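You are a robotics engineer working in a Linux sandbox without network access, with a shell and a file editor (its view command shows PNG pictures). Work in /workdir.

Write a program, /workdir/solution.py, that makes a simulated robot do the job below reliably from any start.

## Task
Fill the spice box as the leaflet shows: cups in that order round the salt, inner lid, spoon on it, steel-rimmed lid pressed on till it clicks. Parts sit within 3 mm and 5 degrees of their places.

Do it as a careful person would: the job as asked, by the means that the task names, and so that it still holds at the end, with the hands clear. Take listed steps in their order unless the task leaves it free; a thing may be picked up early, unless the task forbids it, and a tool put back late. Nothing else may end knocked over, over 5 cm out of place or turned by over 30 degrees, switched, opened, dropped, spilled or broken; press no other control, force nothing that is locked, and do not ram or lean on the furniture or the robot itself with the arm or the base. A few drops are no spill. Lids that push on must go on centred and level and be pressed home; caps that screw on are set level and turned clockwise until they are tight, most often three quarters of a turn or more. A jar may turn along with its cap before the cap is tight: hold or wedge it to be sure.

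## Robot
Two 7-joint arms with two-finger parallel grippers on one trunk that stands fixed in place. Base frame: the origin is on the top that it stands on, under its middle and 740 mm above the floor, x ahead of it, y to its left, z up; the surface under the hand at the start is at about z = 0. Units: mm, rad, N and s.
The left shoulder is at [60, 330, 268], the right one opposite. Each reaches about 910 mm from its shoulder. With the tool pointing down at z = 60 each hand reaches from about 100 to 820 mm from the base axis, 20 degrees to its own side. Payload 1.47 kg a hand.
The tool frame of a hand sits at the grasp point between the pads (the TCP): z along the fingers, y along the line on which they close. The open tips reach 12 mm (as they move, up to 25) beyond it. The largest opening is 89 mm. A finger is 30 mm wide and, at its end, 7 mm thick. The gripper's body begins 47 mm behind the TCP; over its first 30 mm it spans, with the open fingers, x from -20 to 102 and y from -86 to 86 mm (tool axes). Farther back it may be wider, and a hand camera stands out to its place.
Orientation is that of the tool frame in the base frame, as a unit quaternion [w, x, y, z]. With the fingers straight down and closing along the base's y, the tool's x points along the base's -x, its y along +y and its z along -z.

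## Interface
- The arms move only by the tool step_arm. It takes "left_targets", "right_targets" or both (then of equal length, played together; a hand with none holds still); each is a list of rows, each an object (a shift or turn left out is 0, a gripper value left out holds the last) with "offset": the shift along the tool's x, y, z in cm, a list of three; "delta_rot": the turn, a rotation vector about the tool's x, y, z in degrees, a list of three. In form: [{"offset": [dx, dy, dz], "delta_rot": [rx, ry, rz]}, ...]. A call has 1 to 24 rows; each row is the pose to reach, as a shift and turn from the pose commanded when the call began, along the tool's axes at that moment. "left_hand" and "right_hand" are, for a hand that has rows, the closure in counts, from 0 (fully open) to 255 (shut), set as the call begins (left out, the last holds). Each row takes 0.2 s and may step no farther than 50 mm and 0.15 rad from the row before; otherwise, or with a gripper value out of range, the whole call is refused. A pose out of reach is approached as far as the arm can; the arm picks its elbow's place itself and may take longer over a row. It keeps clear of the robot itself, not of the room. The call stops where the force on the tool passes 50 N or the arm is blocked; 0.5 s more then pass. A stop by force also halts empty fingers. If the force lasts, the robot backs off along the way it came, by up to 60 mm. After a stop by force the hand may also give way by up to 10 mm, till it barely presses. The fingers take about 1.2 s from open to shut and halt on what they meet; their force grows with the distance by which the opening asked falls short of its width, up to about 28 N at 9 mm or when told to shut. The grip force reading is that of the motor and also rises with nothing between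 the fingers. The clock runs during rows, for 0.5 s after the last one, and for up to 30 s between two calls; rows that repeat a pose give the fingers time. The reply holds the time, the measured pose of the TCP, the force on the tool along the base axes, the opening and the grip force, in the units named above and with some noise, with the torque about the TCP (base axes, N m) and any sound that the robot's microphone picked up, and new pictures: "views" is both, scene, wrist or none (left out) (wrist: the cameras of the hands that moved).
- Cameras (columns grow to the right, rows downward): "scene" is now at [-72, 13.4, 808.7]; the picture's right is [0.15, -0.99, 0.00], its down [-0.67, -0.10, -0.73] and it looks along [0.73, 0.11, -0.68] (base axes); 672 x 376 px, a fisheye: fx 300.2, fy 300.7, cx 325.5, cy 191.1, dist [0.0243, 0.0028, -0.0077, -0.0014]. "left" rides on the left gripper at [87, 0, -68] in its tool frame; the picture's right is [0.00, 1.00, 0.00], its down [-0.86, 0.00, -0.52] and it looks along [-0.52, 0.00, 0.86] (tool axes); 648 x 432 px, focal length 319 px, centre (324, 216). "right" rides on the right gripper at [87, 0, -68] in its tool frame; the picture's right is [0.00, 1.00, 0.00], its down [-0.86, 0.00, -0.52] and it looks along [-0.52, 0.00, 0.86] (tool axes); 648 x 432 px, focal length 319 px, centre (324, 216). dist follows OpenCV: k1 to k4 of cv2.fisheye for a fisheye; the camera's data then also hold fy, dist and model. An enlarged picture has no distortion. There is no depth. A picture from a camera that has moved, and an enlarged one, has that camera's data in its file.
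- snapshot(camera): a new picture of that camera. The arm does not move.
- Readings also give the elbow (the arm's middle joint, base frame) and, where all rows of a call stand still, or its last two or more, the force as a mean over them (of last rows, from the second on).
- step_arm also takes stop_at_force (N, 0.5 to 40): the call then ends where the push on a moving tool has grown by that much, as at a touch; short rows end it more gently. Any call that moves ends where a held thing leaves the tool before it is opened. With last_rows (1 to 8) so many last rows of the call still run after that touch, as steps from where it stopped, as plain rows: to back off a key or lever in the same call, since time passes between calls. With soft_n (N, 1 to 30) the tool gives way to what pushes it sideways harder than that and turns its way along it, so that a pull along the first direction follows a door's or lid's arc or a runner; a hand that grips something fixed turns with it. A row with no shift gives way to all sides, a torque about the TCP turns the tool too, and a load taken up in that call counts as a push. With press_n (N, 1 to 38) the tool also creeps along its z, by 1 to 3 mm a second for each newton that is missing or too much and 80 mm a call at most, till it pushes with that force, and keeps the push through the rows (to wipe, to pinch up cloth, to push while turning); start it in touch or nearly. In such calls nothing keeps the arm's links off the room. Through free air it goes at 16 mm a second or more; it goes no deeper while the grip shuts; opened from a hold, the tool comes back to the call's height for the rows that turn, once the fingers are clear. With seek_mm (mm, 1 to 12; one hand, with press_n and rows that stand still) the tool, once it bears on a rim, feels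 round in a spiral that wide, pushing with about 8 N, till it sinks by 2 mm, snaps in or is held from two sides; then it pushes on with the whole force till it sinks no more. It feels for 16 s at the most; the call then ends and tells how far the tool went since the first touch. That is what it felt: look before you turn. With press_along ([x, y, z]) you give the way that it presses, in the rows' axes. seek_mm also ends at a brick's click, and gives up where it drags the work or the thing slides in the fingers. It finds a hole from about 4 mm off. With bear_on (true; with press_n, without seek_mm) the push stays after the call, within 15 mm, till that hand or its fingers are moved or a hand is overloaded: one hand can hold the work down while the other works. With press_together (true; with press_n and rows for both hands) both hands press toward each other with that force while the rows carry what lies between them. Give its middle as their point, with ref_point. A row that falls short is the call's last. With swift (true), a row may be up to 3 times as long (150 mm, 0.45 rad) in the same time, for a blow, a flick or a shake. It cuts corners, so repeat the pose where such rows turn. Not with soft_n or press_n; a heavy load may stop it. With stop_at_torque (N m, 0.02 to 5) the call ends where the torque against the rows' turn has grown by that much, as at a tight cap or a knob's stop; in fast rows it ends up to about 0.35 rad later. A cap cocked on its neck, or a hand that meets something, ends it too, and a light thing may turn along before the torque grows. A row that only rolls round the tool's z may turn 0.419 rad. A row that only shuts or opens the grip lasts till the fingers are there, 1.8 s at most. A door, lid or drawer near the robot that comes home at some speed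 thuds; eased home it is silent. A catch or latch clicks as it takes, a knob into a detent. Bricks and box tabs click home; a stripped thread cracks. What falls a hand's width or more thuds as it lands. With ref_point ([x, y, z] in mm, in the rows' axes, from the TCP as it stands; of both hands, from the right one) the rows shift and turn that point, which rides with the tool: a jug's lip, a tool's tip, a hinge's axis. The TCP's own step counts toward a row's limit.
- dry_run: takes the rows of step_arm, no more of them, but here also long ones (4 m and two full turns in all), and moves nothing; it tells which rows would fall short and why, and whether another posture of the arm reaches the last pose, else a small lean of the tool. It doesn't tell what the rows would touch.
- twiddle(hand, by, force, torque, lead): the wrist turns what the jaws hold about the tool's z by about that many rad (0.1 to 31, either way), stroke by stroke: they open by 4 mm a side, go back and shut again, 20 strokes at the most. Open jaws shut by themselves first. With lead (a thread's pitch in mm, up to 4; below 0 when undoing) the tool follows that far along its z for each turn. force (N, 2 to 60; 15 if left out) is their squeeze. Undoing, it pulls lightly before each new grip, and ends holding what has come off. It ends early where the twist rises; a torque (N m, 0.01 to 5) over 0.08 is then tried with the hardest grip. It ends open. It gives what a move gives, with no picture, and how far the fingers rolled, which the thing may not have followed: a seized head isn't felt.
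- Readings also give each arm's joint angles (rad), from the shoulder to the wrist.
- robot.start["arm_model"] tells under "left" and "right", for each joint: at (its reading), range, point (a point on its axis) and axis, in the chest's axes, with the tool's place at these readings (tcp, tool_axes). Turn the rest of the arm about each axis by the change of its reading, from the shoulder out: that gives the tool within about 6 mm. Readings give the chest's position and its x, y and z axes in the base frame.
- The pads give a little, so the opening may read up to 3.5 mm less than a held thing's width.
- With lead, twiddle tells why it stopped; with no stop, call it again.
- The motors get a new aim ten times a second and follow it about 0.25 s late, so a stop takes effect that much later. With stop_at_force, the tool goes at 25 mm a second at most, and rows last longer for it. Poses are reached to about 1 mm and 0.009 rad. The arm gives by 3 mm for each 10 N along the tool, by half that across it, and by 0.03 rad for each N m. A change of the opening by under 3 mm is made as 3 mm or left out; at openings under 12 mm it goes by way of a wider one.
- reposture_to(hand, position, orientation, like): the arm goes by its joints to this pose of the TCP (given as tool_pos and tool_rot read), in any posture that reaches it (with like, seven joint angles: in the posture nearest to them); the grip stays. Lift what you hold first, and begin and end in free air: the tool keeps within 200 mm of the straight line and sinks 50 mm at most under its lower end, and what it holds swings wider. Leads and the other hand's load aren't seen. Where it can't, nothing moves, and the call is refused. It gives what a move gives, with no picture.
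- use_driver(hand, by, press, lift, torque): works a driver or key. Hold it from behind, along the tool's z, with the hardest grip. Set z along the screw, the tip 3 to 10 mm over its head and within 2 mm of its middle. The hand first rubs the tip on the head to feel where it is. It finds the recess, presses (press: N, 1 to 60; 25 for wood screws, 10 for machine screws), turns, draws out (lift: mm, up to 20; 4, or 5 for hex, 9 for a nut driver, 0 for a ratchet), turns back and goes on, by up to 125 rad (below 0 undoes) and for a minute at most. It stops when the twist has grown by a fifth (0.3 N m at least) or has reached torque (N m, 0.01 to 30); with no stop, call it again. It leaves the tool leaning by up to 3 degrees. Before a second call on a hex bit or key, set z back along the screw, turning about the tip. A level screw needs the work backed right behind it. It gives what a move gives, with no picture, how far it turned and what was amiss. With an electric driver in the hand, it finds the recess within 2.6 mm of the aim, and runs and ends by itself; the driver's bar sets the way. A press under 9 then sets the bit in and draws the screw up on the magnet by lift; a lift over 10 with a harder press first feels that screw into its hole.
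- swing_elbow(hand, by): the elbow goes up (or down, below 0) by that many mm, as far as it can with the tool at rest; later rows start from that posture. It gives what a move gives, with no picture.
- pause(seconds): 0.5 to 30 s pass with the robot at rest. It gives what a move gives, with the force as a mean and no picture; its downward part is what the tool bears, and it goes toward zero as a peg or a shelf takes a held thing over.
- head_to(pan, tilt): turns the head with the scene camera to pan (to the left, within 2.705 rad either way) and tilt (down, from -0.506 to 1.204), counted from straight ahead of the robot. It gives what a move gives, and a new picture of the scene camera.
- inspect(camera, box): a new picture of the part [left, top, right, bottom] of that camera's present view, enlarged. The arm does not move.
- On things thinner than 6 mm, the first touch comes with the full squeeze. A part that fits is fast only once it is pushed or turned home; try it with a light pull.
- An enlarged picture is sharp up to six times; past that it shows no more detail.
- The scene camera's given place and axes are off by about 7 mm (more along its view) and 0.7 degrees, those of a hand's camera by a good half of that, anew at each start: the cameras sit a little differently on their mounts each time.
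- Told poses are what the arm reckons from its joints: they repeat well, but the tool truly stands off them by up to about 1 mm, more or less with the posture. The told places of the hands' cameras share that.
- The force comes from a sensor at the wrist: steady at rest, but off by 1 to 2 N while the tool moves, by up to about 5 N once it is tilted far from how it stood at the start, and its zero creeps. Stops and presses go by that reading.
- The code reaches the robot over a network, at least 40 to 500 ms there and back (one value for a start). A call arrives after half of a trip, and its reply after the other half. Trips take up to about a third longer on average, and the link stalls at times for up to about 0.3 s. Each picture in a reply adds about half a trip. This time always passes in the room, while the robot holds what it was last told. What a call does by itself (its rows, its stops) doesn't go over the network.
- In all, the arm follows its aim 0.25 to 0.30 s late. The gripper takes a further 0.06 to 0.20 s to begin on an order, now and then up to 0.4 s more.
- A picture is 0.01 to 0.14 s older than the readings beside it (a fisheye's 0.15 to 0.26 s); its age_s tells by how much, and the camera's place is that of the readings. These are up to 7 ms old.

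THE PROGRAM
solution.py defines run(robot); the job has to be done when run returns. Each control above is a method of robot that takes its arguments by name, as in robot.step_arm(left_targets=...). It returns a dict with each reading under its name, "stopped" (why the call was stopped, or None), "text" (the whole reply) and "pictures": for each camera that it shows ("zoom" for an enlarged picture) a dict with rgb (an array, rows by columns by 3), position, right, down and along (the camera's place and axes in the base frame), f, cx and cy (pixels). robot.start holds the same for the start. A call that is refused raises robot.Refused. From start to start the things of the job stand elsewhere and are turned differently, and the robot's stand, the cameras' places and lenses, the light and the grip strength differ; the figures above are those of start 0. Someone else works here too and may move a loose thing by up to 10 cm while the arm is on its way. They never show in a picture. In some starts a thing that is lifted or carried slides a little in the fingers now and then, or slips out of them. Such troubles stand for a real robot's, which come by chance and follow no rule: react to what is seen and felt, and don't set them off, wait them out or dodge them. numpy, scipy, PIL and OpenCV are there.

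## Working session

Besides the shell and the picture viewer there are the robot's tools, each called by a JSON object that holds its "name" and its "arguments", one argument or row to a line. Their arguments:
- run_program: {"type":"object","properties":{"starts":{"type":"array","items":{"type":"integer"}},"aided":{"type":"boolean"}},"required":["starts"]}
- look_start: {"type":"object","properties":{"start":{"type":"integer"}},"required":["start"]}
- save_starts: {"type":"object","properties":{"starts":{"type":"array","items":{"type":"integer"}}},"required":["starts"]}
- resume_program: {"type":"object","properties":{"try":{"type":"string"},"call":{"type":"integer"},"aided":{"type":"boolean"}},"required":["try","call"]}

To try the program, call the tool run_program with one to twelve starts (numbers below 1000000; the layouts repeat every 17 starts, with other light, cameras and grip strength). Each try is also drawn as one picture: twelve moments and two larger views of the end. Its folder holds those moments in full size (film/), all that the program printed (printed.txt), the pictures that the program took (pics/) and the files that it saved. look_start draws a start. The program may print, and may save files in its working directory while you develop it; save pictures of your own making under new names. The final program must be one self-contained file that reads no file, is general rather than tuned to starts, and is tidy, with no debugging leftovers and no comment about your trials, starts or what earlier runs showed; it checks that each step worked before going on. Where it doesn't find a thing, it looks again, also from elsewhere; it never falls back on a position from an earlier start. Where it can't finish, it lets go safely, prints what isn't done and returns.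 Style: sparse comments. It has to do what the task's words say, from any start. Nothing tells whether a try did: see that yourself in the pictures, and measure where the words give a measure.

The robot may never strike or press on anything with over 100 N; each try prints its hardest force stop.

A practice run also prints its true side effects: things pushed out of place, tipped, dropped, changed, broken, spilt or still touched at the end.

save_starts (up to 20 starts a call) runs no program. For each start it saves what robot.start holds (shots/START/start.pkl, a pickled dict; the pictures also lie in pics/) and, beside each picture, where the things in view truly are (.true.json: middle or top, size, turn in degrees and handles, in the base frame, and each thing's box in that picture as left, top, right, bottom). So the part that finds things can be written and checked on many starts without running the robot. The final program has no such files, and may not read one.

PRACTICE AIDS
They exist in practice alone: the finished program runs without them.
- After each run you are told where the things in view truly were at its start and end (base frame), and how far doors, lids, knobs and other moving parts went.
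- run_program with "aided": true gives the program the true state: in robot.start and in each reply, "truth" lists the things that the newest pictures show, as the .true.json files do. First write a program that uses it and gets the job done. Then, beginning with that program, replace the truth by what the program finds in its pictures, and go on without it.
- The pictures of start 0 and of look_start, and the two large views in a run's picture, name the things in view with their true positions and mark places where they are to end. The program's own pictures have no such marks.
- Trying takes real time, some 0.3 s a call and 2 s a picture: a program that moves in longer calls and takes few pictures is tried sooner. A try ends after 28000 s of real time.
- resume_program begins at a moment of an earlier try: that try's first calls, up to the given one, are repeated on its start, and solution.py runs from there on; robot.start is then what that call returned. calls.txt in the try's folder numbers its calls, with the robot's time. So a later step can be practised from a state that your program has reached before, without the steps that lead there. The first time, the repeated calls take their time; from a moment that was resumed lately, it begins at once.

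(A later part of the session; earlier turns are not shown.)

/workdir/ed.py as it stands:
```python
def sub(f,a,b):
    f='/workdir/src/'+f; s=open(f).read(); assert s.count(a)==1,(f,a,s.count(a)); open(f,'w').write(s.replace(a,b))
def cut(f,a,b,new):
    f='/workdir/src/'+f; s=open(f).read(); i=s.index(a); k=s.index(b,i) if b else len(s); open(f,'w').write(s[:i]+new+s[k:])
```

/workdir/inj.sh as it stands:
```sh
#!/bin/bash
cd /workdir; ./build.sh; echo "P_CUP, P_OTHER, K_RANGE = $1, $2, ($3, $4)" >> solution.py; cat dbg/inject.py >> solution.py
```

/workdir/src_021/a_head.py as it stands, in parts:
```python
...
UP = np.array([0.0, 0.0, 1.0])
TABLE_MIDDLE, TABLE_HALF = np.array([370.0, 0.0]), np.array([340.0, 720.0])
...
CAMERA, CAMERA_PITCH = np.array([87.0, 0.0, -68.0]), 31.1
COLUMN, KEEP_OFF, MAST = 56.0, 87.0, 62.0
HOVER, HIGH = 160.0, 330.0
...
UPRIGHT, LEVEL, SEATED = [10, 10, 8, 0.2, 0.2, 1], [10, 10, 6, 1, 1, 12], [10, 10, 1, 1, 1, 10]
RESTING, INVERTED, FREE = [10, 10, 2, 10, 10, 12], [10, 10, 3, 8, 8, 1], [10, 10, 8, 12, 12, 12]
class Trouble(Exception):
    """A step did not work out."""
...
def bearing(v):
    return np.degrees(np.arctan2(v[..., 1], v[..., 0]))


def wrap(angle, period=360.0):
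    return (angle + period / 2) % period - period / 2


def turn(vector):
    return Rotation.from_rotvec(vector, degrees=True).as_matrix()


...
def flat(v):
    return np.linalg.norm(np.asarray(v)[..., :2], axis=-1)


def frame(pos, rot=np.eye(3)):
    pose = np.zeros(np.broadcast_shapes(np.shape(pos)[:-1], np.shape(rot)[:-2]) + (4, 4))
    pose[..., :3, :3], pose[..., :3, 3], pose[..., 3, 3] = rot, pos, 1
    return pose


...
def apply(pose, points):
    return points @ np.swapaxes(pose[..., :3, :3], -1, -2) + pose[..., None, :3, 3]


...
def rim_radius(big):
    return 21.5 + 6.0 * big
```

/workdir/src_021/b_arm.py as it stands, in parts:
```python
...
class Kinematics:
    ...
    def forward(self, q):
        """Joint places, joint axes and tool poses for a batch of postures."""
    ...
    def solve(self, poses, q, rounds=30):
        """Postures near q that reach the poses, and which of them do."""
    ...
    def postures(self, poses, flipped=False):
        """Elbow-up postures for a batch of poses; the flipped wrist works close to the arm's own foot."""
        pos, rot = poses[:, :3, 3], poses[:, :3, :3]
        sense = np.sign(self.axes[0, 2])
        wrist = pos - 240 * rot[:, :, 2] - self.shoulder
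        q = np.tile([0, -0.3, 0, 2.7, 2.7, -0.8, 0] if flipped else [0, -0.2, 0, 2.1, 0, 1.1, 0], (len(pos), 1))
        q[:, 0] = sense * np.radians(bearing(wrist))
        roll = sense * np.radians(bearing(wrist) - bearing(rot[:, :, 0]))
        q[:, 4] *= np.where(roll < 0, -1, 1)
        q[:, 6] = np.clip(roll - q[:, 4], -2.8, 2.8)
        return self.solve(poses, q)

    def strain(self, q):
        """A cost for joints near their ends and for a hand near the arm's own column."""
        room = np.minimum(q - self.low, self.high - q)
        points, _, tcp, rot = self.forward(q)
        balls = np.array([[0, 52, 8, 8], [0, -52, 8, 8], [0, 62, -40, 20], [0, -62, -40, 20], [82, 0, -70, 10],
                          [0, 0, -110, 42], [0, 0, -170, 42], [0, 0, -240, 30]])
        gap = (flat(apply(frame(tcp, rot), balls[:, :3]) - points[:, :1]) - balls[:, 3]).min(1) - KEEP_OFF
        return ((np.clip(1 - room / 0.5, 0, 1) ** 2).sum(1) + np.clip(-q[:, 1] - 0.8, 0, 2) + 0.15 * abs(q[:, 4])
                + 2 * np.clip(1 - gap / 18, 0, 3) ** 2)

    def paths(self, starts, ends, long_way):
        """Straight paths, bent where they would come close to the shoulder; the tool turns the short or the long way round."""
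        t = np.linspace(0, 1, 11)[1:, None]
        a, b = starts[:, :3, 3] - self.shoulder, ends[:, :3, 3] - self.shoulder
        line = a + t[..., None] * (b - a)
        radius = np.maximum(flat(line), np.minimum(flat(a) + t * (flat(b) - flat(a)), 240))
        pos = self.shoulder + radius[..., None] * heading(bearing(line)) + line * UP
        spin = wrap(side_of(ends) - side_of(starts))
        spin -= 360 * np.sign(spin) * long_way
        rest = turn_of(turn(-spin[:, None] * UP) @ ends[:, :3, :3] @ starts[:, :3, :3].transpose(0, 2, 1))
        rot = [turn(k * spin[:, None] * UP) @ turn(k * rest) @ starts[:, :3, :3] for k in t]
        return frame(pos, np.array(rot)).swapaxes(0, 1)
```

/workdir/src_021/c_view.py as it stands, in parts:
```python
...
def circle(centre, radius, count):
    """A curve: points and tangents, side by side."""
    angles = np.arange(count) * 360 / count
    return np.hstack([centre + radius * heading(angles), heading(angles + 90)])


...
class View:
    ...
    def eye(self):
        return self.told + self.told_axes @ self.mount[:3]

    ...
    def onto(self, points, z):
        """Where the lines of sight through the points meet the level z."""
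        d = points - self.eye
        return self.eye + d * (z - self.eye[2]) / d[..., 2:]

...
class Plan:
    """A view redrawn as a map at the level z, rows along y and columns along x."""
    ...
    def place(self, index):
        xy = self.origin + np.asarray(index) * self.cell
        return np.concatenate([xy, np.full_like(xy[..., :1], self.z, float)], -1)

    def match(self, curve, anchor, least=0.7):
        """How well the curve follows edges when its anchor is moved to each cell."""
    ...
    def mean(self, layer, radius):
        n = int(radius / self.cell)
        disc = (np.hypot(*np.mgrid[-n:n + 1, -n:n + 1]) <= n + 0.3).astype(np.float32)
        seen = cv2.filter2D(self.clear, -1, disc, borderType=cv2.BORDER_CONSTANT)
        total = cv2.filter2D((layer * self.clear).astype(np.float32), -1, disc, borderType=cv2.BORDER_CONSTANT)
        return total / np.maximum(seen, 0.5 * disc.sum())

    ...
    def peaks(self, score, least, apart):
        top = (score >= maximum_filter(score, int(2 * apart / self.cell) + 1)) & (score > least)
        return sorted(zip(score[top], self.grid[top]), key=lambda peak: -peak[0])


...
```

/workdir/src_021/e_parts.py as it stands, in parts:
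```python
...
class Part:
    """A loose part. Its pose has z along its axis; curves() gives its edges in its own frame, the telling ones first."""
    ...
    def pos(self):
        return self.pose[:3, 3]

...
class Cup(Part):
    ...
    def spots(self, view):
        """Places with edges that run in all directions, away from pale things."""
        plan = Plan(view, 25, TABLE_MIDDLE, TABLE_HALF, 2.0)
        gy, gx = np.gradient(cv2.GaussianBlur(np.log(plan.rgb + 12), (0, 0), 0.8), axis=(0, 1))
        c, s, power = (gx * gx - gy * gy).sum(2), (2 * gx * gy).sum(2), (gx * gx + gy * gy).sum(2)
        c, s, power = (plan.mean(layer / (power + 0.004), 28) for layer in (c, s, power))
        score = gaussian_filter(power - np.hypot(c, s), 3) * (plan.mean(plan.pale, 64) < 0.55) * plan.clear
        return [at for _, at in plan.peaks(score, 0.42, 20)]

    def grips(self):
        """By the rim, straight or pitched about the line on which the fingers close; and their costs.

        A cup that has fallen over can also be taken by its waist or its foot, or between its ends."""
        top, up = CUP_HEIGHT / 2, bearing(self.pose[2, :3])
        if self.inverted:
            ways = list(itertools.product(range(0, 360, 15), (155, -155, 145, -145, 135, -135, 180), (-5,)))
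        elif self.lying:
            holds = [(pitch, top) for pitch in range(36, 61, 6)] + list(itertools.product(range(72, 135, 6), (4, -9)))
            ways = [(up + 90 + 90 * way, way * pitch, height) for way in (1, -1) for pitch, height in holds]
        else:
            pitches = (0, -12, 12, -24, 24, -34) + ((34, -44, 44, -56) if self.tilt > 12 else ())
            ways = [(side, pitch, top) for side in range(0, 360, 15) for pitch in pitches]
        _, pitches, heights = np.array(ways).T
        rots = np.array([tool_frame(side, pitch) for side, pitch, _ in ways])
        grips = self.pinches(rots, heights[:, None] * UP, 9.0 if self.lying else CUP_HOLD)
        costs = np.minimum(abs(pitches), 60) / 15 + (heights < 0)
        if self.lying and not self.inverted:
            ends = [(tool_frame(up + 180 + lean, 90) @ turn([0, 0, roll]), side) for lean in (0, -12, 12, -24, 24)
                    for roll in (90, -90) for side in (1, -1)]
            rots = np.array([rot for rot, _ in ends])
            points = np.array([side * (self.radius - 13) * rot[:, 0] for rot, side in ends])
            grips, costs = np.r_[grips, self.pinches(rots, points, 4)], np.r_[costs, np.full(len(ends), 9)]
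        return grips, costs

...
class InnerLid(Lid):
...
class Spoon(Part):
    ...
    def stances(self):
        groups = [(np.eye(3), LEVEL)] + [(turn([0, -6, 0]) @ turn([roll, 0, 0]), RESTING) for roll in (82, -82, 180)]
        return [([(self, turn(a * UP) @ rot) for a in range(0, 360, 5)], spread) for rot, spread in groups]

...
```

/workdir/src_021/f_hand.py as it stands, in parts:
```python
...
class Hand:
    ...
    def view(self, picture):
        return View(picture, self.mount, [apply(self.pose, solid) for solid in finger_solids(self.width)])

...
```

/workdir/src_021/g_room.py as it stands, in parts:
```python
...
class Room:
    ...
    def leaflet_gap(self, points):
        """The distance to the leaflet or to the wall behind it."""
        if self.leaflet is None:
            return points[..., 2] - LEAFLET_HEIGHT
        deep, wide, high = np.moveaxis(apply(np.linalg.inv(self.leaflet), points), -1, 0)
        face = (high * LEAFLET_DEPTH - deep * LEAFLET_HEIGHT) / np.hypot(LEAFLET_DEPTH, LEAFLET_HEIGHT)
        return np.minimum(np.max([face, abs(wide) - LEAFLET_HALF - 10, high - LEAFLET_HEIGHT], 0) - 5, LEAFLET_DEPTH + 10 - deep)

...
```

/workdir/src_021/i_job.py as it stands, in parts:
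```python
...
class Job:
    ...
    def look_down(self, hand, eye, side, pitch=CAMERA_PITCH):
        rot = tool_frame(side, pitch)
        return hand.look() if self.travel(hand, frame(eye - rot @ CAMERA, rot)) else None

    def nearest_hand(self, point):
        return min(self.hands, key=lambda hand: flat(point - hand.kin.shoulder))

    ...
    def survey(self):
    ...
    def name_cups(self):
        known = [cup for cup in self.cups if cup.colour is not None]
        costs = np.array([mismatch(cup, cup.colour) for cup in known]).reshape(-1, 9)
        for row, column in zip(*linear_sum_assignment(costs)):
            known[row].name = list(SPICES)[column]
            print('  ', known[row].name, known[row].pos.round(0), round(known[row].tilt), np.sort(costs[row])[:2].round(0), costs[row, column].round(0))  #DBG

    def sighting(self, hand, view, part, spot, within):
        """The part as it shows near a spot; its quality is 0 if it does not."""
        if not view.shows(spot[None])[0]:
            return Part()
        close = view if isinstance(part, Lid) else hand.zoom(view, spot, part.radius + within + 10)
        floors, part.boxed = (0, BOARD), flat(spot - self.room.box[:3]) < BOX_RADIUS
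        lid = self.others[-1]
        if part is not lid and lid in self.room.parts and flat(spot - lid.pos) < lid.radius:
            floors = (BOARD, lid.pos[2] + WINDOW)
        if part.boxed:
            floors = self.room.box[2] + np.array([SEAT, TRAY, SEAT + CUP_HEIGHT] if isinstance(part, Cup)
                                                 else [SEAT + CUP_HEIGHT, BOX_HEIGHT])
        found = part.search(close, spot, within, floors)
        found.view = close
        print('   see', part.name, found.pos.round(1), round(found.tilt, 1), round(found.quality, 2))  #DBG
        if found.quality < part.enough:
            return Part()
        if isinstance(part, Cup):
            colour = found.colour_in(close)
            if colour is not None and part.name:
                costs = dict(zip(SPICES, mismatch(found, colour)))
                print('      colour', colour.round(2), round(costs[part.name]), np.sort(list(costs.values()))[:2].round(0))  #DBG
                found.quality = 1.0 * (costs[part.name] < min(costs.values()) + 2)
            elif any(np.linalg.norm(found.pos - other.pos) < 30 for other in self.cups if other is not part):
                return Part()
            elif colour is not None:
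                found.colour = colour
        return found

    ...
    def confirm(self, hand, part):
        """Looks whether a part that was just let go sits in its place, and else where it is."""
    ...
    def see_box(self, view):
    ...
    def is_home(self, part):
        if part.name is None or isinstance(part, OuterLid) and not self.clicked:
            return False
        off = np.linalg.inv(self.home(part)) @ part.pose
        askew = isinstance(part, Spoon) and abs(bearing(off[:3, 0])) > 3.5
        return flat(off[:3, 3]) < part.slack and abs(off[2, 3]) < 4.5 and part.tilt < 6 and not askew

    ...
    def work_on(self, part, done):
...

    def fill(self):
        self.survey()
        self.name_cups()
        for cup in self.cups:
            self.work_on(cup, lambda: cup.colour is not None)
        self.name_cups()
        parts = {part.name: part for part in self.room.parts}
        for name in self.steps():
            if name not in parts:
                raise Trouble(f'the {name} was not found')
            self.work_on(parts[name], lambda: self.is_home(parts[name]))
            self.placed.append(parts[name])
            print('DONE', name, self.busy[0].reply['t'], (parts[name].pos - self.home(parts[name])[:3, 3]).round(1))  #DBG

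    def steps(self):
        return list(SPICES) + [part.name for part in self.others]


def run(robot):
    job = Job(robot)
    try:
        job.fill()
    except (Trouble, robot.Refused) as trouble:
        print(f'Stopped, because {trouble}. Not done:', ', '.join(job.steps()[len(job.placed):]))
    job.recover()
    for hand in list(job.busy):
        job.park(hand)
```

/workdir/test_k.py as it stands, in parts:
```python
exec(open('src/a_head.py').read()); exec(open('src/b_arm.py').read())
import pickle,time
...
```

```bash
cd /workdir && grep -v "^   see\|colour\|spot" runs/021_start142/printed.txt | awk '/INJECT/{f=1} f' | cut -c1-260 | head -150
```

```text
INJECT turmeric 1 414.9
Trying again: injected slip
 plan turmeric False left 8.9 side -75 lean 34 [ 1.3  0.5 -0.   1.6  0.   1.7  0. ]
   refused left [ 155. -100.  160.] [ 1.3  0.5 -0.   1.6  0.   1.7  0. ] it found no way there; nothing moved
   refused left [ 155. -100.  160.] [ 1.3  0.5 -0.   1.6  0.   1.7  0. ] it found no way there; nothing moved
 plan turmeric False left 9.9 side 195 lean 35 [ 1.1 -0.1 -0.3  2.4  0.5  1.2 -2.4]
   out of reach left hand would fall short: row 12, 13, 14 (row 12: the arm would meet the other arm; short by 8.0 mm and 0.035 rad; no clear posture reaches the last pose from here; it does with the tool turned by [-0.192, 0.052, -0.157] rad about the base ax
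 plan turmeric False left 9.9 side -60 lean 24 [ 1.3  0.2 -0.   2.   0.1  1.4  0.2]
   near [129.9  -8.1  16.3] 178.9 0.0
Trying again: the turmeric is not where it was
 plan turmeric False right 8.8 side -60 lean 24 [ 1.5 -0.4 -0.3  2.7  0.4  0.6  1.9]
   out of reach right hand would fall short: row 8, 9, 10, 11, 12, 13, 14 (row 8: the arm would meet the other arm; short by 10.0 mm and 0.087 rad; no clear posture reaches the last pose from here; it does with the tool turned by [0.244, 0.07, 0.454] rad about
 plan turmeric False right 8.9 side 75 lean 25 [ 1.4  0.5 -0.   1.5  0.   1.6  0.1]
   refused right [150. 154. 160.] [ 1.4  0.5 -0.   1.5  0.   1.6  0.1] it found no way there; nothing moved
   refused right [150. 154. 160.] [ 1.4  0.5 -0.   1.5  0.   1.6  0.1] it found no way there; nothing moved
   refused right [150. 154. 330.] [ 1.4  0.5 -0.   1.   0.   2.   0.1] it found no way there; nothing moved
   refused right [150. 154. 160.] [ 1.4  0.5 -0.   1.5  0.   1.6  0.1] it found no way there; nothing moved
   refused right [150. 154. 330.] [ 1.4  0.5 -0.   1.   0.   2.   0.1] it found no way there; nothing moved
   refused right [150. 154. 160.] [ 1.4  0.5 -0.   1.5  0.   1.6  0.1] it found no way there; nothing moved
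   refused right [150. 154. 330.] [ 1.4  0.5 -0.   1.   0.   2.   0.1] it found no way there; nothing moved
 plan turmeric False right 9.2 side 75 lean 35 [ 1.4  0.9 -0.   1.   0.   1.9  0.1]
   refused right [159. 185. 160.] [ 1.4  0.9 -0.   1.   0.   1.9  0.1] it found no way there; nothing moved
   refused right [159. 185. 160.] [ 1.4  0.9 -0.   1.   0.   1.9  0.1] it found no way there; nothing moved
   refused right [159. 185. 160.] [ 1.4  0.9 -0.   1.   0.   1.9  0.1] it found no way there; nothing moved
   refused right [159. 185. 160.] [ 1.4  0.9 -0.   1.   0.   1.9  0.1] it found no way there; nothing moved
 plan turmeric False right 9.2 side -45 lean 24 [ 1.4 -0.2 -0.3  2.6  0.5  0.7  1.5]
   out of reach right hand would fall short: row 9, 10, 11, 12, 13, 14 (row 9: the arm would meet the other arm; short by 8.0 mm and 0.105 rad; no clear posture reaches the last pose from here; it does with the tool turned by [0.0, -0.262, 0.0] rad about the b
 plan turmeric False right 9.3 side 45 lean 25 [ 1.3  0.4 -0.   1.7  0.2  1.5  0.4]
   out of reach right hand would fall short: row 11, 12, 13, 14 (row 11: the arm would meet the other arm; short by 7.0 mm and 0.14 rad; no clear posture reaches the last pose from here; it does with the tool turned by [0.087, -0.192, 0.157] rad about the base
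 plan turmeric False left 9.4 side -75 lean 34 [ 1.3  0.2  0.   2.  -0.   1.5 -0. ]
   out of reach left hand would fall short: row 12, 13, 14 (row 12: the arm would meet the other arm; short by 10.0 mm and 0.052 rad; no clear posture reaches the last pose from here; it does with the tool turned by [-0.07, 0.209, -0.14] rad about the base axe
 plan turmeric False right 9.5 side 60 lean 35 [ 1.3  0.8 -0.   1.1  0.1  1.9  0.2]
   refused right [182. 176. 160.] [ 1.3  0.8 -0.   1.1  0.1  1.9  0.2] it found no way there; nothing moved
   refused right [182. 176. 160.] [ 1.3  0.8 -0.   1.1  0.1  1.9  0.2] it found no way there; nothing moved
   refused right [182. 176. 160.] [ 1.3  0.8 -0.   1.1  0.1  1.9  0.2] it found no way there; nothing moved
   refused right [182. 176. 160.] [ 1.3  0.8 -0.   1.1  0.1  1.9  0.2] it found no way there; nothing moved
 plan turmeric False left 10.1 side 195 lean 44 [ 0.7 -0.  -0.3  2.4  0.4  1.5 -2.7]
   out of reach left hand would fall short: row 13, 14 (row 13: the arm would meet the other arm; short by 38.0 mm and 0.14 rad; no clear posture reaches the last pose from here; it does with the tool turned by [-0.192, 0.052, -0.175] rad about the base axes)
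 plan turmeric False left 10.1 side -75 lean 24 [ 1.3 -0.1  0.   2.3 -0.   1.3 -0. ]
   out of reach left hand would fall short: row 12, 13, 14 (row 12: the arm would meet the other arm; short by 8.0 mm and 0.035 rad; no clear posture reaches the last pose from here; it does with the tool turned by [-0.175, 0.052, -0.192] rad about the base ax
 plan turmeric False right 10.2 side -75 lean 24 [ 0.7 -0.5  0.6  2.8  0.9  0.7  1.9]
   out of reach right hand would fall short: row 9, 10, 11, 12, 13, 14 (row 9: the arm would meet the other arm; short by 19.0 mm and 0.175 rad; another posture of the arm reaches the last pose)
 plan turmeric False right 10.5 side 135 lean 26 [ 1.6  0.3  0.1  1.8 -0.3  1.4 -0.6]
   swing not clear [  6.  -4. -10. -12. -12. -11. -11. -10.  -7.  -3.   2.   9.  16.  22.  30.  30.  31.  32.  29.  26.  25.  25.  23.  22.  23.]
   refused right [ 88. 138. 160.] [ 1.6  0.3  0.1  1.8 -0.3  1.4 -0.6] it found no way there; nothing moved
   swing not clear [ 5.  1.  1.  5. 10. 13. 17. 21. 26. 28. 32. 33. 34. 34. 33. 34. 36. 34. 32. 31. 27. 24. 22. 22. 23.]
   refused right [ 88. 138. 160.] [ 1.6  0.3  0.1  1.8 -0.3  1.4 -0.6] it found no way there; nothing moved
   refused right [ 88. 138. 330.] [ 1.6  0.3  0.1  1.4 -0.3  1.8 -0.7] it found no way there; nothing moved
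   refused right [ 88. 138. 160.] [ 1.6  0.3  0.1  1.8 -0.3  1.4 -0.6] it found no way there; nothing moved
   refused right [ 88. 138. 330.] [ 1.6  0.3  0.1  1.4 -0.3  1.8 -0.7] it found no way there; nothing moved
 plan turmeric False right 10.5 side 180 lean 34 [ 1.1  0.3 -0.1  1.9  0.5  1.4 -2.4]
   out of reach right hand would fall short: row 12, 13, 14 (row 12: the arm would meet the other arm; short by 8.0 mm and 0.105 rad; no clear posture reaches the last pose from here; it does with the tool turned by [0.14, 0.192, 0.122] rad about the base axes
Trying again: there was no way to take the turmeric
 plan turmeric False right 8.8 side -60 lean 24 [ 1.5 -0.4 -0.3  2.7  0.4  0.6  1.9]
   out of reach right hand would fall short: row 8, 9, 10, 11, 12, 13, 14 (row 8: the arm would meet the other arm; short by 9.0 mm and 0.087 rad; no clear posture reaches the last pose from here; it does with the tool turned by [0.244, 0.07, 0.454] rad about 
 plan turmeric False right 8.9 side 75 lean 26 [ 1.4  0.5 -0.   1.5  0.   1.6  0.1]
   refused right [151. 155. 160.] [ 1.4  0.5 -0.   1.5  0.   1.6  0.1] it found no way there; nothing moved
   refused right [151. 155. 160.] [ 1.4  0.5 -0.   1.5  0.   1.6  0.1] it found no way there; nothing moved
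   refused right [151. 155. 330.] [ 1.4  0.5 -0.   1.   0.   2.   0.1] it found no way there; nothing moved
   refused right [151. 155. 160.] [ 1.4  0.5 -0.   1.5  0.   1.6  0.1] it found no way there; nothing moved
   refused right [151. 155. 330.] [ 1.4  0.5 -0.   1.   0.   2.   0.1] it found no way there; nothing moved
   refused right [151. 155. 160.] [ 1.4  0.5 -0.   1.5  0.   1.6  0.1] it found no way there; nothing moved
   refused right [151. 155. 330.] [ 1.4  0.5 -0.   1.   0.   2.   0.1] it found no way there; nothing moved
 plan turmeric False right 9.2 side 75 lean 36 [ 1.4  0.9 -0.   1.   0.   1.9  0.1]
   refused right [160. 186. 160.] [ 1.4  0.9 -0.   1.   0.   1.9  0.1] it found no way there; nothing moved
   refused right [160. 186. 160.] [ 1.4  0.9 -0.   1.   0.   1.9  0.1] it found no way there; nothing moved
   refused right [160. 186. 160.] [ 1.4  0.9 -0.   1.   0.   1.9  0.1] it found no way there; nothing moved
   refused right [160. 186. 160.] [ 1.4  0.9 -0.   1.   0.   1.9  0.1] it found no way there; nothing moved
 plan turmeric False right 9.2 side -45 lean 24 [ 1.4 -0.2 -0.3  2.6  0.5  0.7  1.5]
   out of reach right hand would fall short: row 9, 10, 11, 12, 13, 14 (row 9: the arm would meet the other arm; short by 8.0 mm and 0.087 rad; no clear posture reaches the last pose from here; it does with the tool turned by [0.087, -0.192, 0.157] rad about t
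 plan turmeric False right 9.3 side 45 lean 25 [ 1.3  0.4 -0.   1.6  0.2  1.5  0.4]
   out of reach right hand would fall short: row 11, 12, 13, 14 (row 11: the arm would meet the other arm; short by 6.0 mm and 0.122 rad; another posture of the arm reaches the last pose)
 plan turmeric False left 9.4 side -75 lean 34 [ 1.3  0.2  0.   2.  -0.   1.5 -0. ]
   out of reach left hand would fall short: row 12, 13, 14 (row 12: the arm would meet the other arm; short by 10.0 mm and 0.052 rad; no clear posture reaches the last pose from here; it does with the tool turned by [-0.07, 0.209, -0.14] rad about the base axe
 plan turmeric False right 9.5 side 60 lean 35 [ 1.3  0.8 -0.   1.1  0.1  1.9  0.2]
   refused right [183. 176. 160.] [ 1.3  0.8 -0.   1.1  0.1  1.9  0.2] it found no way there; nothing moved
   refused right [183. 176. 160.] [ 1.3  0.8 -0.   1.1  0.1  1.9  0.2] it found no way there; nothing moved
   refused right [183. 176. 160.] [ 1.3  0.8 -0.   1.1  0.1  1.9  0.2] it found no way there; nothing moved
   refused right [183. 176. 160.] [ 1.3  0.8 -0.   1.1  0.1  1.9  0.2] it found no way there; nothing moved
 plan turmeric False right 10.1 side 165 lean 35 [ 1.1  0.1 -0.2  2.1  0.6  1.2 -2.3]
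   out of reach right hand would fall short: row 11, 12, 13, 14 (row 11: the arm would meet the other arm; short by 21.0 mm and 0.157 rad; no clear posture reaches the last pose from here; it does with the tool turned by [0.192, 0.052, 0.157] rad about the bas
 plan turmeric False left 10.1 side -75 lean 24 [ 1.3 -0.1  0.   2.3 -0.   1.3 -0. ]
   out of reach left hand would fall short: row 12, 13, 14 (row 12: the arm would meet the other arm; short by 8.0 mm and 0.035 rad; no clear posture reaches the last pose from here; it does with the tool turned by [-0.175, 0.052, -0.192] rad about the base ax
 plan turmeric False right 10.5 side 135 lean 26 [ 1.6  0.3  0.1  1.8 -0.3  1.4 -0.6]
   refused right [ 88. 138. 160.] [ 1.6  0.3  0.1  1.8 -0.3  1.4 -0.6] it found no way there; nothing moved
   refused right [ 88. 138. 160.] [ 1.6  0.3  0.1  1.8 -0.3  1.4 -0.6] it found no way there; nothing moved
   refused right [ 88. 138. 330.] [ 1.6  0.3  0.1  1.4 -0.3  1.8 -0.7] it found no way there; nothing moved
   refused right [ 88. 138. 160.] [ 1.6  0.3  0.1  1.8 -0.3  1.4 -0.6] it found no way there; nothing moved
   refused right [ 88. 138. 330.] [ 1.6  0.3  0.1  1.4 -0.3  1.8 -0.7] it found no way there; nothing moved
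   refused right [ 88. 138. 160.] [ 1.6  0.3  0.1  1.8 -0.3  1.4 -0.6] it found no way there; nothing moved
   refused right [ 88. 138. 330.] [ 1.6  0.3  0.1  1.4 -0.3  1.8 -0.7] it found no way there; nothing moved
 plan turmeric False right 10.5 side 180 lean 35 [ 1.1  0.3 -0.1  1.9  0.5  1.4 -2.4]
   out of reach right hand would fall short: row 12, 13, 14 (row 12: the arm would meet the other arm; short by 8.0 mm and 0.105 rad; no clear posture reaches the last pose from here; it does with the tool turned by [0.14, 0.192, 0.122] rad about the base axes
 plan turmeric False left 10.6 side 195 lean 35 [ 0.9 -0.3 -0.4  2.6  0.4  1.3 -2.5]
   out of reach left hand would fall short: row 13, 14 (row 13: the arm would meet the other arm; short by 38.0 mm and 0.14 rad; no clear posture reaches the last pose from here; it does with the tool turned by [-0.192, 0.052, -0.157] rad about the base axes)
Trying again: there was no way to take the turmeric
 plan turmeric False right 8.8 side -60 lean 24 [ 1.5 -0.4 -0.3  2.7  0.4  0.6  1.9]
   out of reach right hand would fall short: row 8, 9, 10, 11, 12, 13, 14 (row 8: the arm would meet the other arm; short by 10.0 mm and 0.087 rad; no clear posture reaches the last pose from here; it does with the tool turned by [0.262, 0.07, 0.454] rad about
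 plan turmeric False right 8.9 side 75 lean 26 [ 1.4  0.5 -0.   1.5  0.   1.6  0.1]
   refused right [151. 157. 160.] [ 1.4  0.5 -0.   1.5  0.   1.6  0.1] it found no way there; nothing moved
   refused right [151. 157. 160.] [ 1.4  0.5 -0.   1.5  0.   1.6  0.1] it found no way there; nothing moved
   refused right [151. 157. 330.] [ 1.4  0.5 -0.   1.   0.   2.1  0.1] it found no way there; nothing moved
   refused right [151. 157. 160.] [ 1.4  0.5 -0.   1.5  0.   1.6  0.1] it found no way there; nothing moved
   refused right [151. 157. 330.] [ 1.4  0.5 -0.   1.   0.   2.1  0.1] it found no way there; nothing moved
   refused right [151. 157. 160.] [ 1.4  0.5 -0.   1.5  0.   1.6  0.1] it found no way there; nothing moved
   refused right [151. 157. 330.] [ 1.4  0.5 -0.   1.   0.   2.1  0.1] it found no way there; nothing moved
 plan turmeric False right 9.2 side -45 lean 24 [ 1.4 -0.2 -0.3  2.5  0.5  0.8  1.5]
   out of reach right hand would fall short: row 9, 10, 11, 12, 13, 14 (row 9: the arm would meet the other arm; short by 8.0 mm and 0.105 rad; no clear posture reaches the last pose from here; it does with the tool turned by [0.0, -0.262, 0.0] rad about the b
 plan turmeric False right 9.3 side 45 lean 26 [ 1.3  0.4 -0.   1.6  0.2  1.5  0.4]
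   out of reach right hand would fall short: row 11, 12, 13, 14 (row 11: the arm would meet the other arm; short by 7.0 mm and 0.14 rad; another posture of the arm reaches the last pose)
 plan turmeric False left 9.4 side -75 lean 34 [ 1.3  0.2  0.   2.1 -0.   1.5 -0. ]
   out of reach left hand would fall short: row 12, 13, 14 (row 12: the arm would meet the other arm; short by 9.0 mm and 0.052 rad; no clear posture reaches the last pose from here; it does with the tool turned by [-0.07, 0.209, -0.14] rad about the base axes
 plan turmeric False left 10.1 side -75 lean 24 [ 1.3 -0.1  0.   2.3 -0.   1.3 -0. ]
   out of reach left hand would fall short: row 12, 13, 14 (row 12: the arm would meet the other arm; short by 8.0 mm and 0.035 rad; no clear posture reaches the last pose from here; it does with the tool turned by [-0.175, 0.052, -0.192] rad about the base ax
 plan turmeric False right 10.4 side -75 lean 24 [-0.4  0.4  1.8  2.3  2.7 -0.6 -0.1]
   out of reach right hand would fall short: row 6, 7, 8, 9, 10, 11, 12, 13, 14 (row 6: the arm would meet the other arm; short by 4.0 mm and 0.052 rad; another posture of the arm reaches the last pose)
 plan turmeric False right 10.5 side 165 lean 34 [ 1.1  0.1 -0.2  2.1  0.6  1.2 -2.3]
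   out of reach right hand would fall short: row 10, 11, 12, 13, 14 (row 10: the arm would meet the other arm; short by 3.0 mm and 0.017 rad; no clear posture reaches the last pose from here; it does with the tool turned by [0.192, 0.052, 0.157] rad about the 
 plan turmeric False right 10.5 side 135 lean 26 [ 1.6  0.3  0.1  1.8 -0.3  1.4 -0.6]
   swing not clear [78. 78. 79. 79. 79. 76. 74. 72. 70. 69. 69. 67. 59. 53. 46. 41. 36. 33. 30. 29. 28. 25. 24. 25. 26.]
   refused right [ 88. 141. 160.] [ 1.6  0.3  0.1  1.8 -0.3  1.4 -0.6] it found no way there; nothing moved
   refused right [ 88. 141. 330.] [ 1.6  0.3  0.1  1.4 -0.3  1.8 -0.7] it found no way there; nothing moved
   refused right [ 88. 141. 160.] [ 1.6  0.3  0.1  1.8 -0.3  1.4 -0.6] it found no way there; nothing moved
   refused right [ 88. 141. 330.] [ 1.6  0.3  0.1  1.4 -0.3  1.8 -0.7] it found no way there; nothing moved
   refused right [ 88. 141. 160.] [ 1.6  0.3  0.1  1.8 -0.3  1.4 -0.6] it found no way there; nothing moved
   refused right [ 88. 141. 330.] [ 1.6  0.3  0.1  1.4 -0.3  1.8 -0.7] it found no way there; nothing moved
 plan turmeric False left 10.9 side -45 lean 24 [ 1.1 -0.1 -0.1  2.4  0.1  1.3  0.2]
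   near [135.8  90.2  18. ] 179.5 0.65
   grip 40.4 [-0.8 -0.2 -0.1]
   STOP stopped in row 17 (left hand): the held thing left the tool; the commanded pose is now the measured one
Trying again: the turmeric slipped out of the fingers
 plan turmeric False right 10.1 side 80 lean 11 [ 1.2  0.9 -0.   0.8 -0.   1.6 -0.2]
   near [312.1 234.3  32.2] 82.9 0.88
   grip 42.8 [-0.   0.1  0.5]
   aside [ 0.4  0.7 -1. ]
 plan turmeric True left 3.9 side -15 lean 12 [ 0.3 -0.6 -0.   2.8  0.   1.2  0. ]
   near [252.4 275.9  29.9] 1.0 0.95
   grip 43.6 [ 0.7  0.5 -0.5]
   in hand [-1.7  0.8  0.6] 0.4 0.97
   box 0.81 [351.94 -67.57  12.61  -2.19]
   down 0.4 16.1 False [0.3 0.2] [0.3, 0.1, -0.3]
   confirm [ 0.9 -0.3 -0.9] 0.8 0.89
DONE turmeric 828.1 [0. 0. 0.]
 plan coriander seed True right 5.4 side -30 lean 0 [ 0.5 -0.5 -0.2  2.7  3.  -0.9 -2.2]
   near [ 213.1 -304.6   29.3] 0.2 0.86
   grip 41.6 [ 0.3 -0.8  0.2]
   in hand [-1.6 -0.5  1. ] 1.4 0.74
   box 0.75 [352.07 -66.82  12.3   -1.57]
   down -0.2 13.0 False [-0.2 -0.3] [0.8, -0.2, -0.9]
   confirm [ 0.3  0.  -1.2] 0.1 0.87
```

```bash
cd /workdir && cat > /tmp/e.py <<'E'
import sys; sys.path.insert(0,'/workdir')
from ed import *
sub('a_head.py','COLUMN, KEEP_OFF, MAST = 56.0, 87.0, 62.0','COLUMN, MAST, KEEP_OFF, KEEP_APART = 56.0, 62.0, 87.0, 125.0')
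sub('b_arm.py','''        q[:, 6] = np.clip(roll - q[:, 4], -2.8, 2.8)
        return self.solve(poses, q)
''','''        q[:, 6] = np.clip(roll - q[:, 4], -2.8, 2.8)
        q, ok = self.solve(poses, q)
        mirrored = abs(q[:, 2]) > np.pi / 2
        q[mirrored, :3] = wrap(q[mirrored, :3] * [1, -1, 1] + [np.pi, 0, np.pi], 2 * np.pi)
        return q, ok
''')
cut('b_arm.py','''        """A cost for joints near''','    def paths','''        """A cost for joints near their ends and for a hand near its own column or near the other arm."""
        room = np.minimum(q - self.low, self.high - q)
        _, _, tcp, rot = self.forward(q)
        balls = np.array([[0, 52, 8, 8], [0, -52, 8, 8], [0, 62, -40, 20], [0, -62, -40, 20], [82, 0, -70, 10],
                          [0, 0, -110, 42], [0, 0, -170, 42], [0, 0, -240, 30]])
        middles = apply(frame(tcp, rot), balls[:, :3])
        gap = (np.minimum(flat(middles - self.shoulder) - KEEP_OFF, flat(middles - self.shoulder * [1, -1, 1]) - KEEP_APART)
               - balls[:, 3]).min(1)
        return ((np.clip(1 - room / 0.5, 0, 1) ** 2).sum(1) + np.clip(-q[:, 1] - 0.8, 0, 2) + 0.15 * abs(q[:, 4])
                + 2 * np.clip(abs(q[:, 2]) - 0.6, 0, 2) + 2 * np.clip(1 - gap / 18, 0, 3) ** 2)

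''')
cut('e_parts.py','''        """Places with edges that run''','    def grips','''        """Level rims, and other places with edges that run in all directions; none amid pale things."""
        plan = Plan(view, 25, TABLE_MIDDLE, TABLE_HALF, 2.0)
        allowed = (plan.mean(plan.pale, 64) < 0.55) * plan.clear
        anchor = np.r_[view.eye[:2], plan.z]
        ring = np.maximum(*(plan.match(circle(anchor + 15 * UP, rim_radius(big), 64), anchor) for big in (False, True)))
        rims = [at for _, at in plan.peaks(ring * allowed, 0.6, 20)]
        gy, gx = np.gradient(cv2.GaussianBlur(np.log(plan.rgb + 12), (0, 0), 0.8), axis=(0, 1))
        c, s, power = (gx * gx - gy * gy).sum(2), (2 * gx * gy).sum(2), (gx * gx + gy * gy).sum(2)
        c, s, power = (plan.mean(layer / (power + 0.004), 28) for layer in (c, s, power))
        blobs = plan.peaks(gaussian_filter(power - np.hypot(c, s), 3) * allowed, 0.42, 20)
        return rims + [at for _, at in blobs if all(flat(at - rim) > 25 for rim in rims)]

''')
sub('e_parts.py','''        groups = [(np.eye(3), LEVEL)] + [(turn([0, -6, 0]) @ turn([roll, 0, 0]), RESTING) for roll in (82, -82, 180)]
''','''        groups = [(np.eye(3), LEVEL)] + [(turn([0, pitch, 0]), FREE) for pitch in (11, -11)]
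        groups += [(turn([0, -6, 0]) @ turn([roll, 0, 0]), RESTING) for roll in (82, -82, 180)]
''')
sub('i_job.py','''        if found.quality < part.enough:
            return Part()
''','''        if found.quality < part.enough or self.room.leaflet_gap(close.onto(found.pos[None], 25))[0] < -5:
            return Part()
''')
sub('i_job.py','found.quality = 1.0 * (costs[part.name] < min(costs.values()) + 2)','found.quality = 1.0 * (costs[part.name] < min(*costs.values(), 45) + 2)')
E
python3 /tmp/e.py; (OMP_NUM_THREADS=1 python3 t10.py 0 1 2 3 4 5 6 7 8 > /tmp/a.txt &  OMP_NUM_THREADS=1 python3 t10.py 9 10 11 12 13 14 15 16 > /tmp/b.txt; wait); cat /tmp/a.txt /tmp/b.txt
```

```text
0 chilli r128 t27 False left 5.3 side -27 lean 30 [ 0.7 -0.6  0.2  2.8 -0.1  1.4  0.3] 3.7
1 urad dal unknown
1 corian r130 t0 False right 3.7 side 30 lean 24 [ 1.  -0.6  0.1  2.8 -0.1  1.4 -0.2] 3.6
2 turmer r120 t0 False right 3.6 side 12 lean 24 [ 0.4 -0.6  0.   2.8 -0.   1.4 -0.1] 3.9
3 turmer r161 t0 True right 6.5 side -129 lean 12 [ 0.8 -0.2 -0.   2.5  3.  -1.  -0.5] 3.7
4 coriander seed unknown
5 chilli r152 t0 False left 3.2 side -3 lean 24 [ 0.8 -0.5  0.   2.7 -0.   1.4 -0. ] 4.0
5 turmeric unknown
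6 chilli r112 t0 False left 4.0 side 9 lean 34 [ 0.6 -0.3 -0.   2.6  0.   1.5  0. ] 3.6
6 corian r154 t0 True right 6.3 side -130 lean 12 [ 0.5 -0.2 -0.1  2.6  3.  -1.  -0.5] 4.1
7 turmeric unknown
8 chilli r123 t0 False left 3.5 side 5 lean 24 [ 0.3 -0.6 -0.   2.7  0.   1.4  0. ] 4.6
8 turmer r123 t0 False right 3.6 side 3 lean 24 [ 0.8 -0.6  0.   2.7 -0.   1.4 -0. ] 4.7
9 mustard seed unknown
11 chilli r157 t0 True left 6.9 side 123 lean 12 [ 1.2 -0.2  0.   2.6  3.  -1.  -0.6] 4.1
12 chilli r337 t21 True right 6.7 side -13 lean 18 [ 1.4 -0.1  0.1  2.3 -0.3  1.1  0.6] 2.4
12 corian r150 t0 True right 6.6 side -126 lean 12 [-0.3 -0.3 -0.   2.6  3.  -1.  -0.5] 3.4
13 urad d r110 t0 True right 8.9 side -16 lean 12 [ 0.6 -0.4 -0.5  2.6  3.  -1.  -2.7] 3.7
13 mustar r332 t23 False right 2.5 side -71 lean 1 [ 1.3 -0.2 -0.   2.5  0.   0.9  1.2] 2.6
13 spoon unknown
14 urad dal unknown
14 mustar r154 t0 True left 6.5 side 131 lean 12 [ 1.1 -0.2 -0.1  2.6  3.  -1.  -0.4] 4.6
15 mustar r126 t0 False left 3.5 side -4 lean 24 [ 0.7 -0.6  0.   2.7 -0.   1.4 -0. ] 4.2
15 turmer r140 t0 False right 3.3 side -6 lean 24 [ 0.6 -0.5 -0.   2.7  0.   1.4  0. ] 4.1
15 corian r130 t32 False right 6.6 side 1 lean 26 [-0.4 -0.5 -0.   2.7  0.   1.4 -0.2] 3.7
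16 urad d r249 t83 False right 6.0 side -36 lean 41 [-1.1  0.3 -0.1  1.9  0.2  1.6  0.2] 4.4
16 chilli r164 t0 True right 6.4 side 115 lean 12 [ 0.6 -0.2 -0.1  2.6 -3.  -1.   0.7] 3.8
16 mustar r112 t84 False left 11.9 side 151 lean 42 [-0.2  0.4  0.2  2.   3.  -1.4 -0. ] 2.1
16 corian r156 t0 True right 6.3 side -131 lean 12 [ 0.6 -0.2 -0.1  2.6  3.  -1.  -0.5] 3.7
```

```bash
cd /workdir && cat > /tmp/e.py <<'E'
import sys; sys.path.insert(0,'/workdir')
from ed import *
cut('i_job.py','    def fill(self):','    def steps','''    def place(self, part):
        self.work_on(part, lambda: self.is_home(part))
        self.placed.append(part)
        print('DONE', part.name, self.busy[0].reply['t'])  #DBG

    def review(self):
        """Looks over the filled box before it is covered, and puts back any cup that has been disturbed."""
        middle = self.room.box[:3] * [1, 1, 0]
        hand = self.nearest_hand(middle)
        view = self.look_down(hand, middle + 330 * UP, bearing(middle - hand.kin.shoulder), 20)
        if view and self.see_box(view):
            for cup in self.cups:
                self.confirm(self.busy[0], cup)
                if not self.is_home(cup):
                    self.placed.remove(cup)
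                    self.place(cup)

    def fill(self):
        self.survey()
        self.name_cups()
        for cup in self.cups:
            self.work_on(cup, lambda: cup.colour is not None)
        self.name_cups()
        parts = {part.name: part for part in self.room.parts}
        for name in self.steps():
            if name not in parts:
                raise Trouble(f'the {name} was not found')
            if name == InnerLid.name:
                self.review()
            self.place(parts[name])

''')
sub('i_job.py','''        print(f'Stopped, because {trouble}. Not done:', ', '.join(job.steps()[len(job.placed):]))
''','''        done = [part.name for part in job.placed]
        print(f'Stopped, because {trouble}. Not done:', ', '.join(name for name in job.steps() if name not in done))
''')
E
python3 /tmp/e.py; ./inj.sh 0.08 0.3 1 7; python3 -c "
for s in range(156,175): print(s, s%17, end='; ')"
```

```text
1724 solution.py
156 3; 157 4; 158 5; 159 6; 160 7; 161 8; 162 9; 163 10; 164 11; 165 12; 166 13; 167 14; 168 15; 169 16; 170 0; 171 1; 172 2; 173 3; 174 4; 
```

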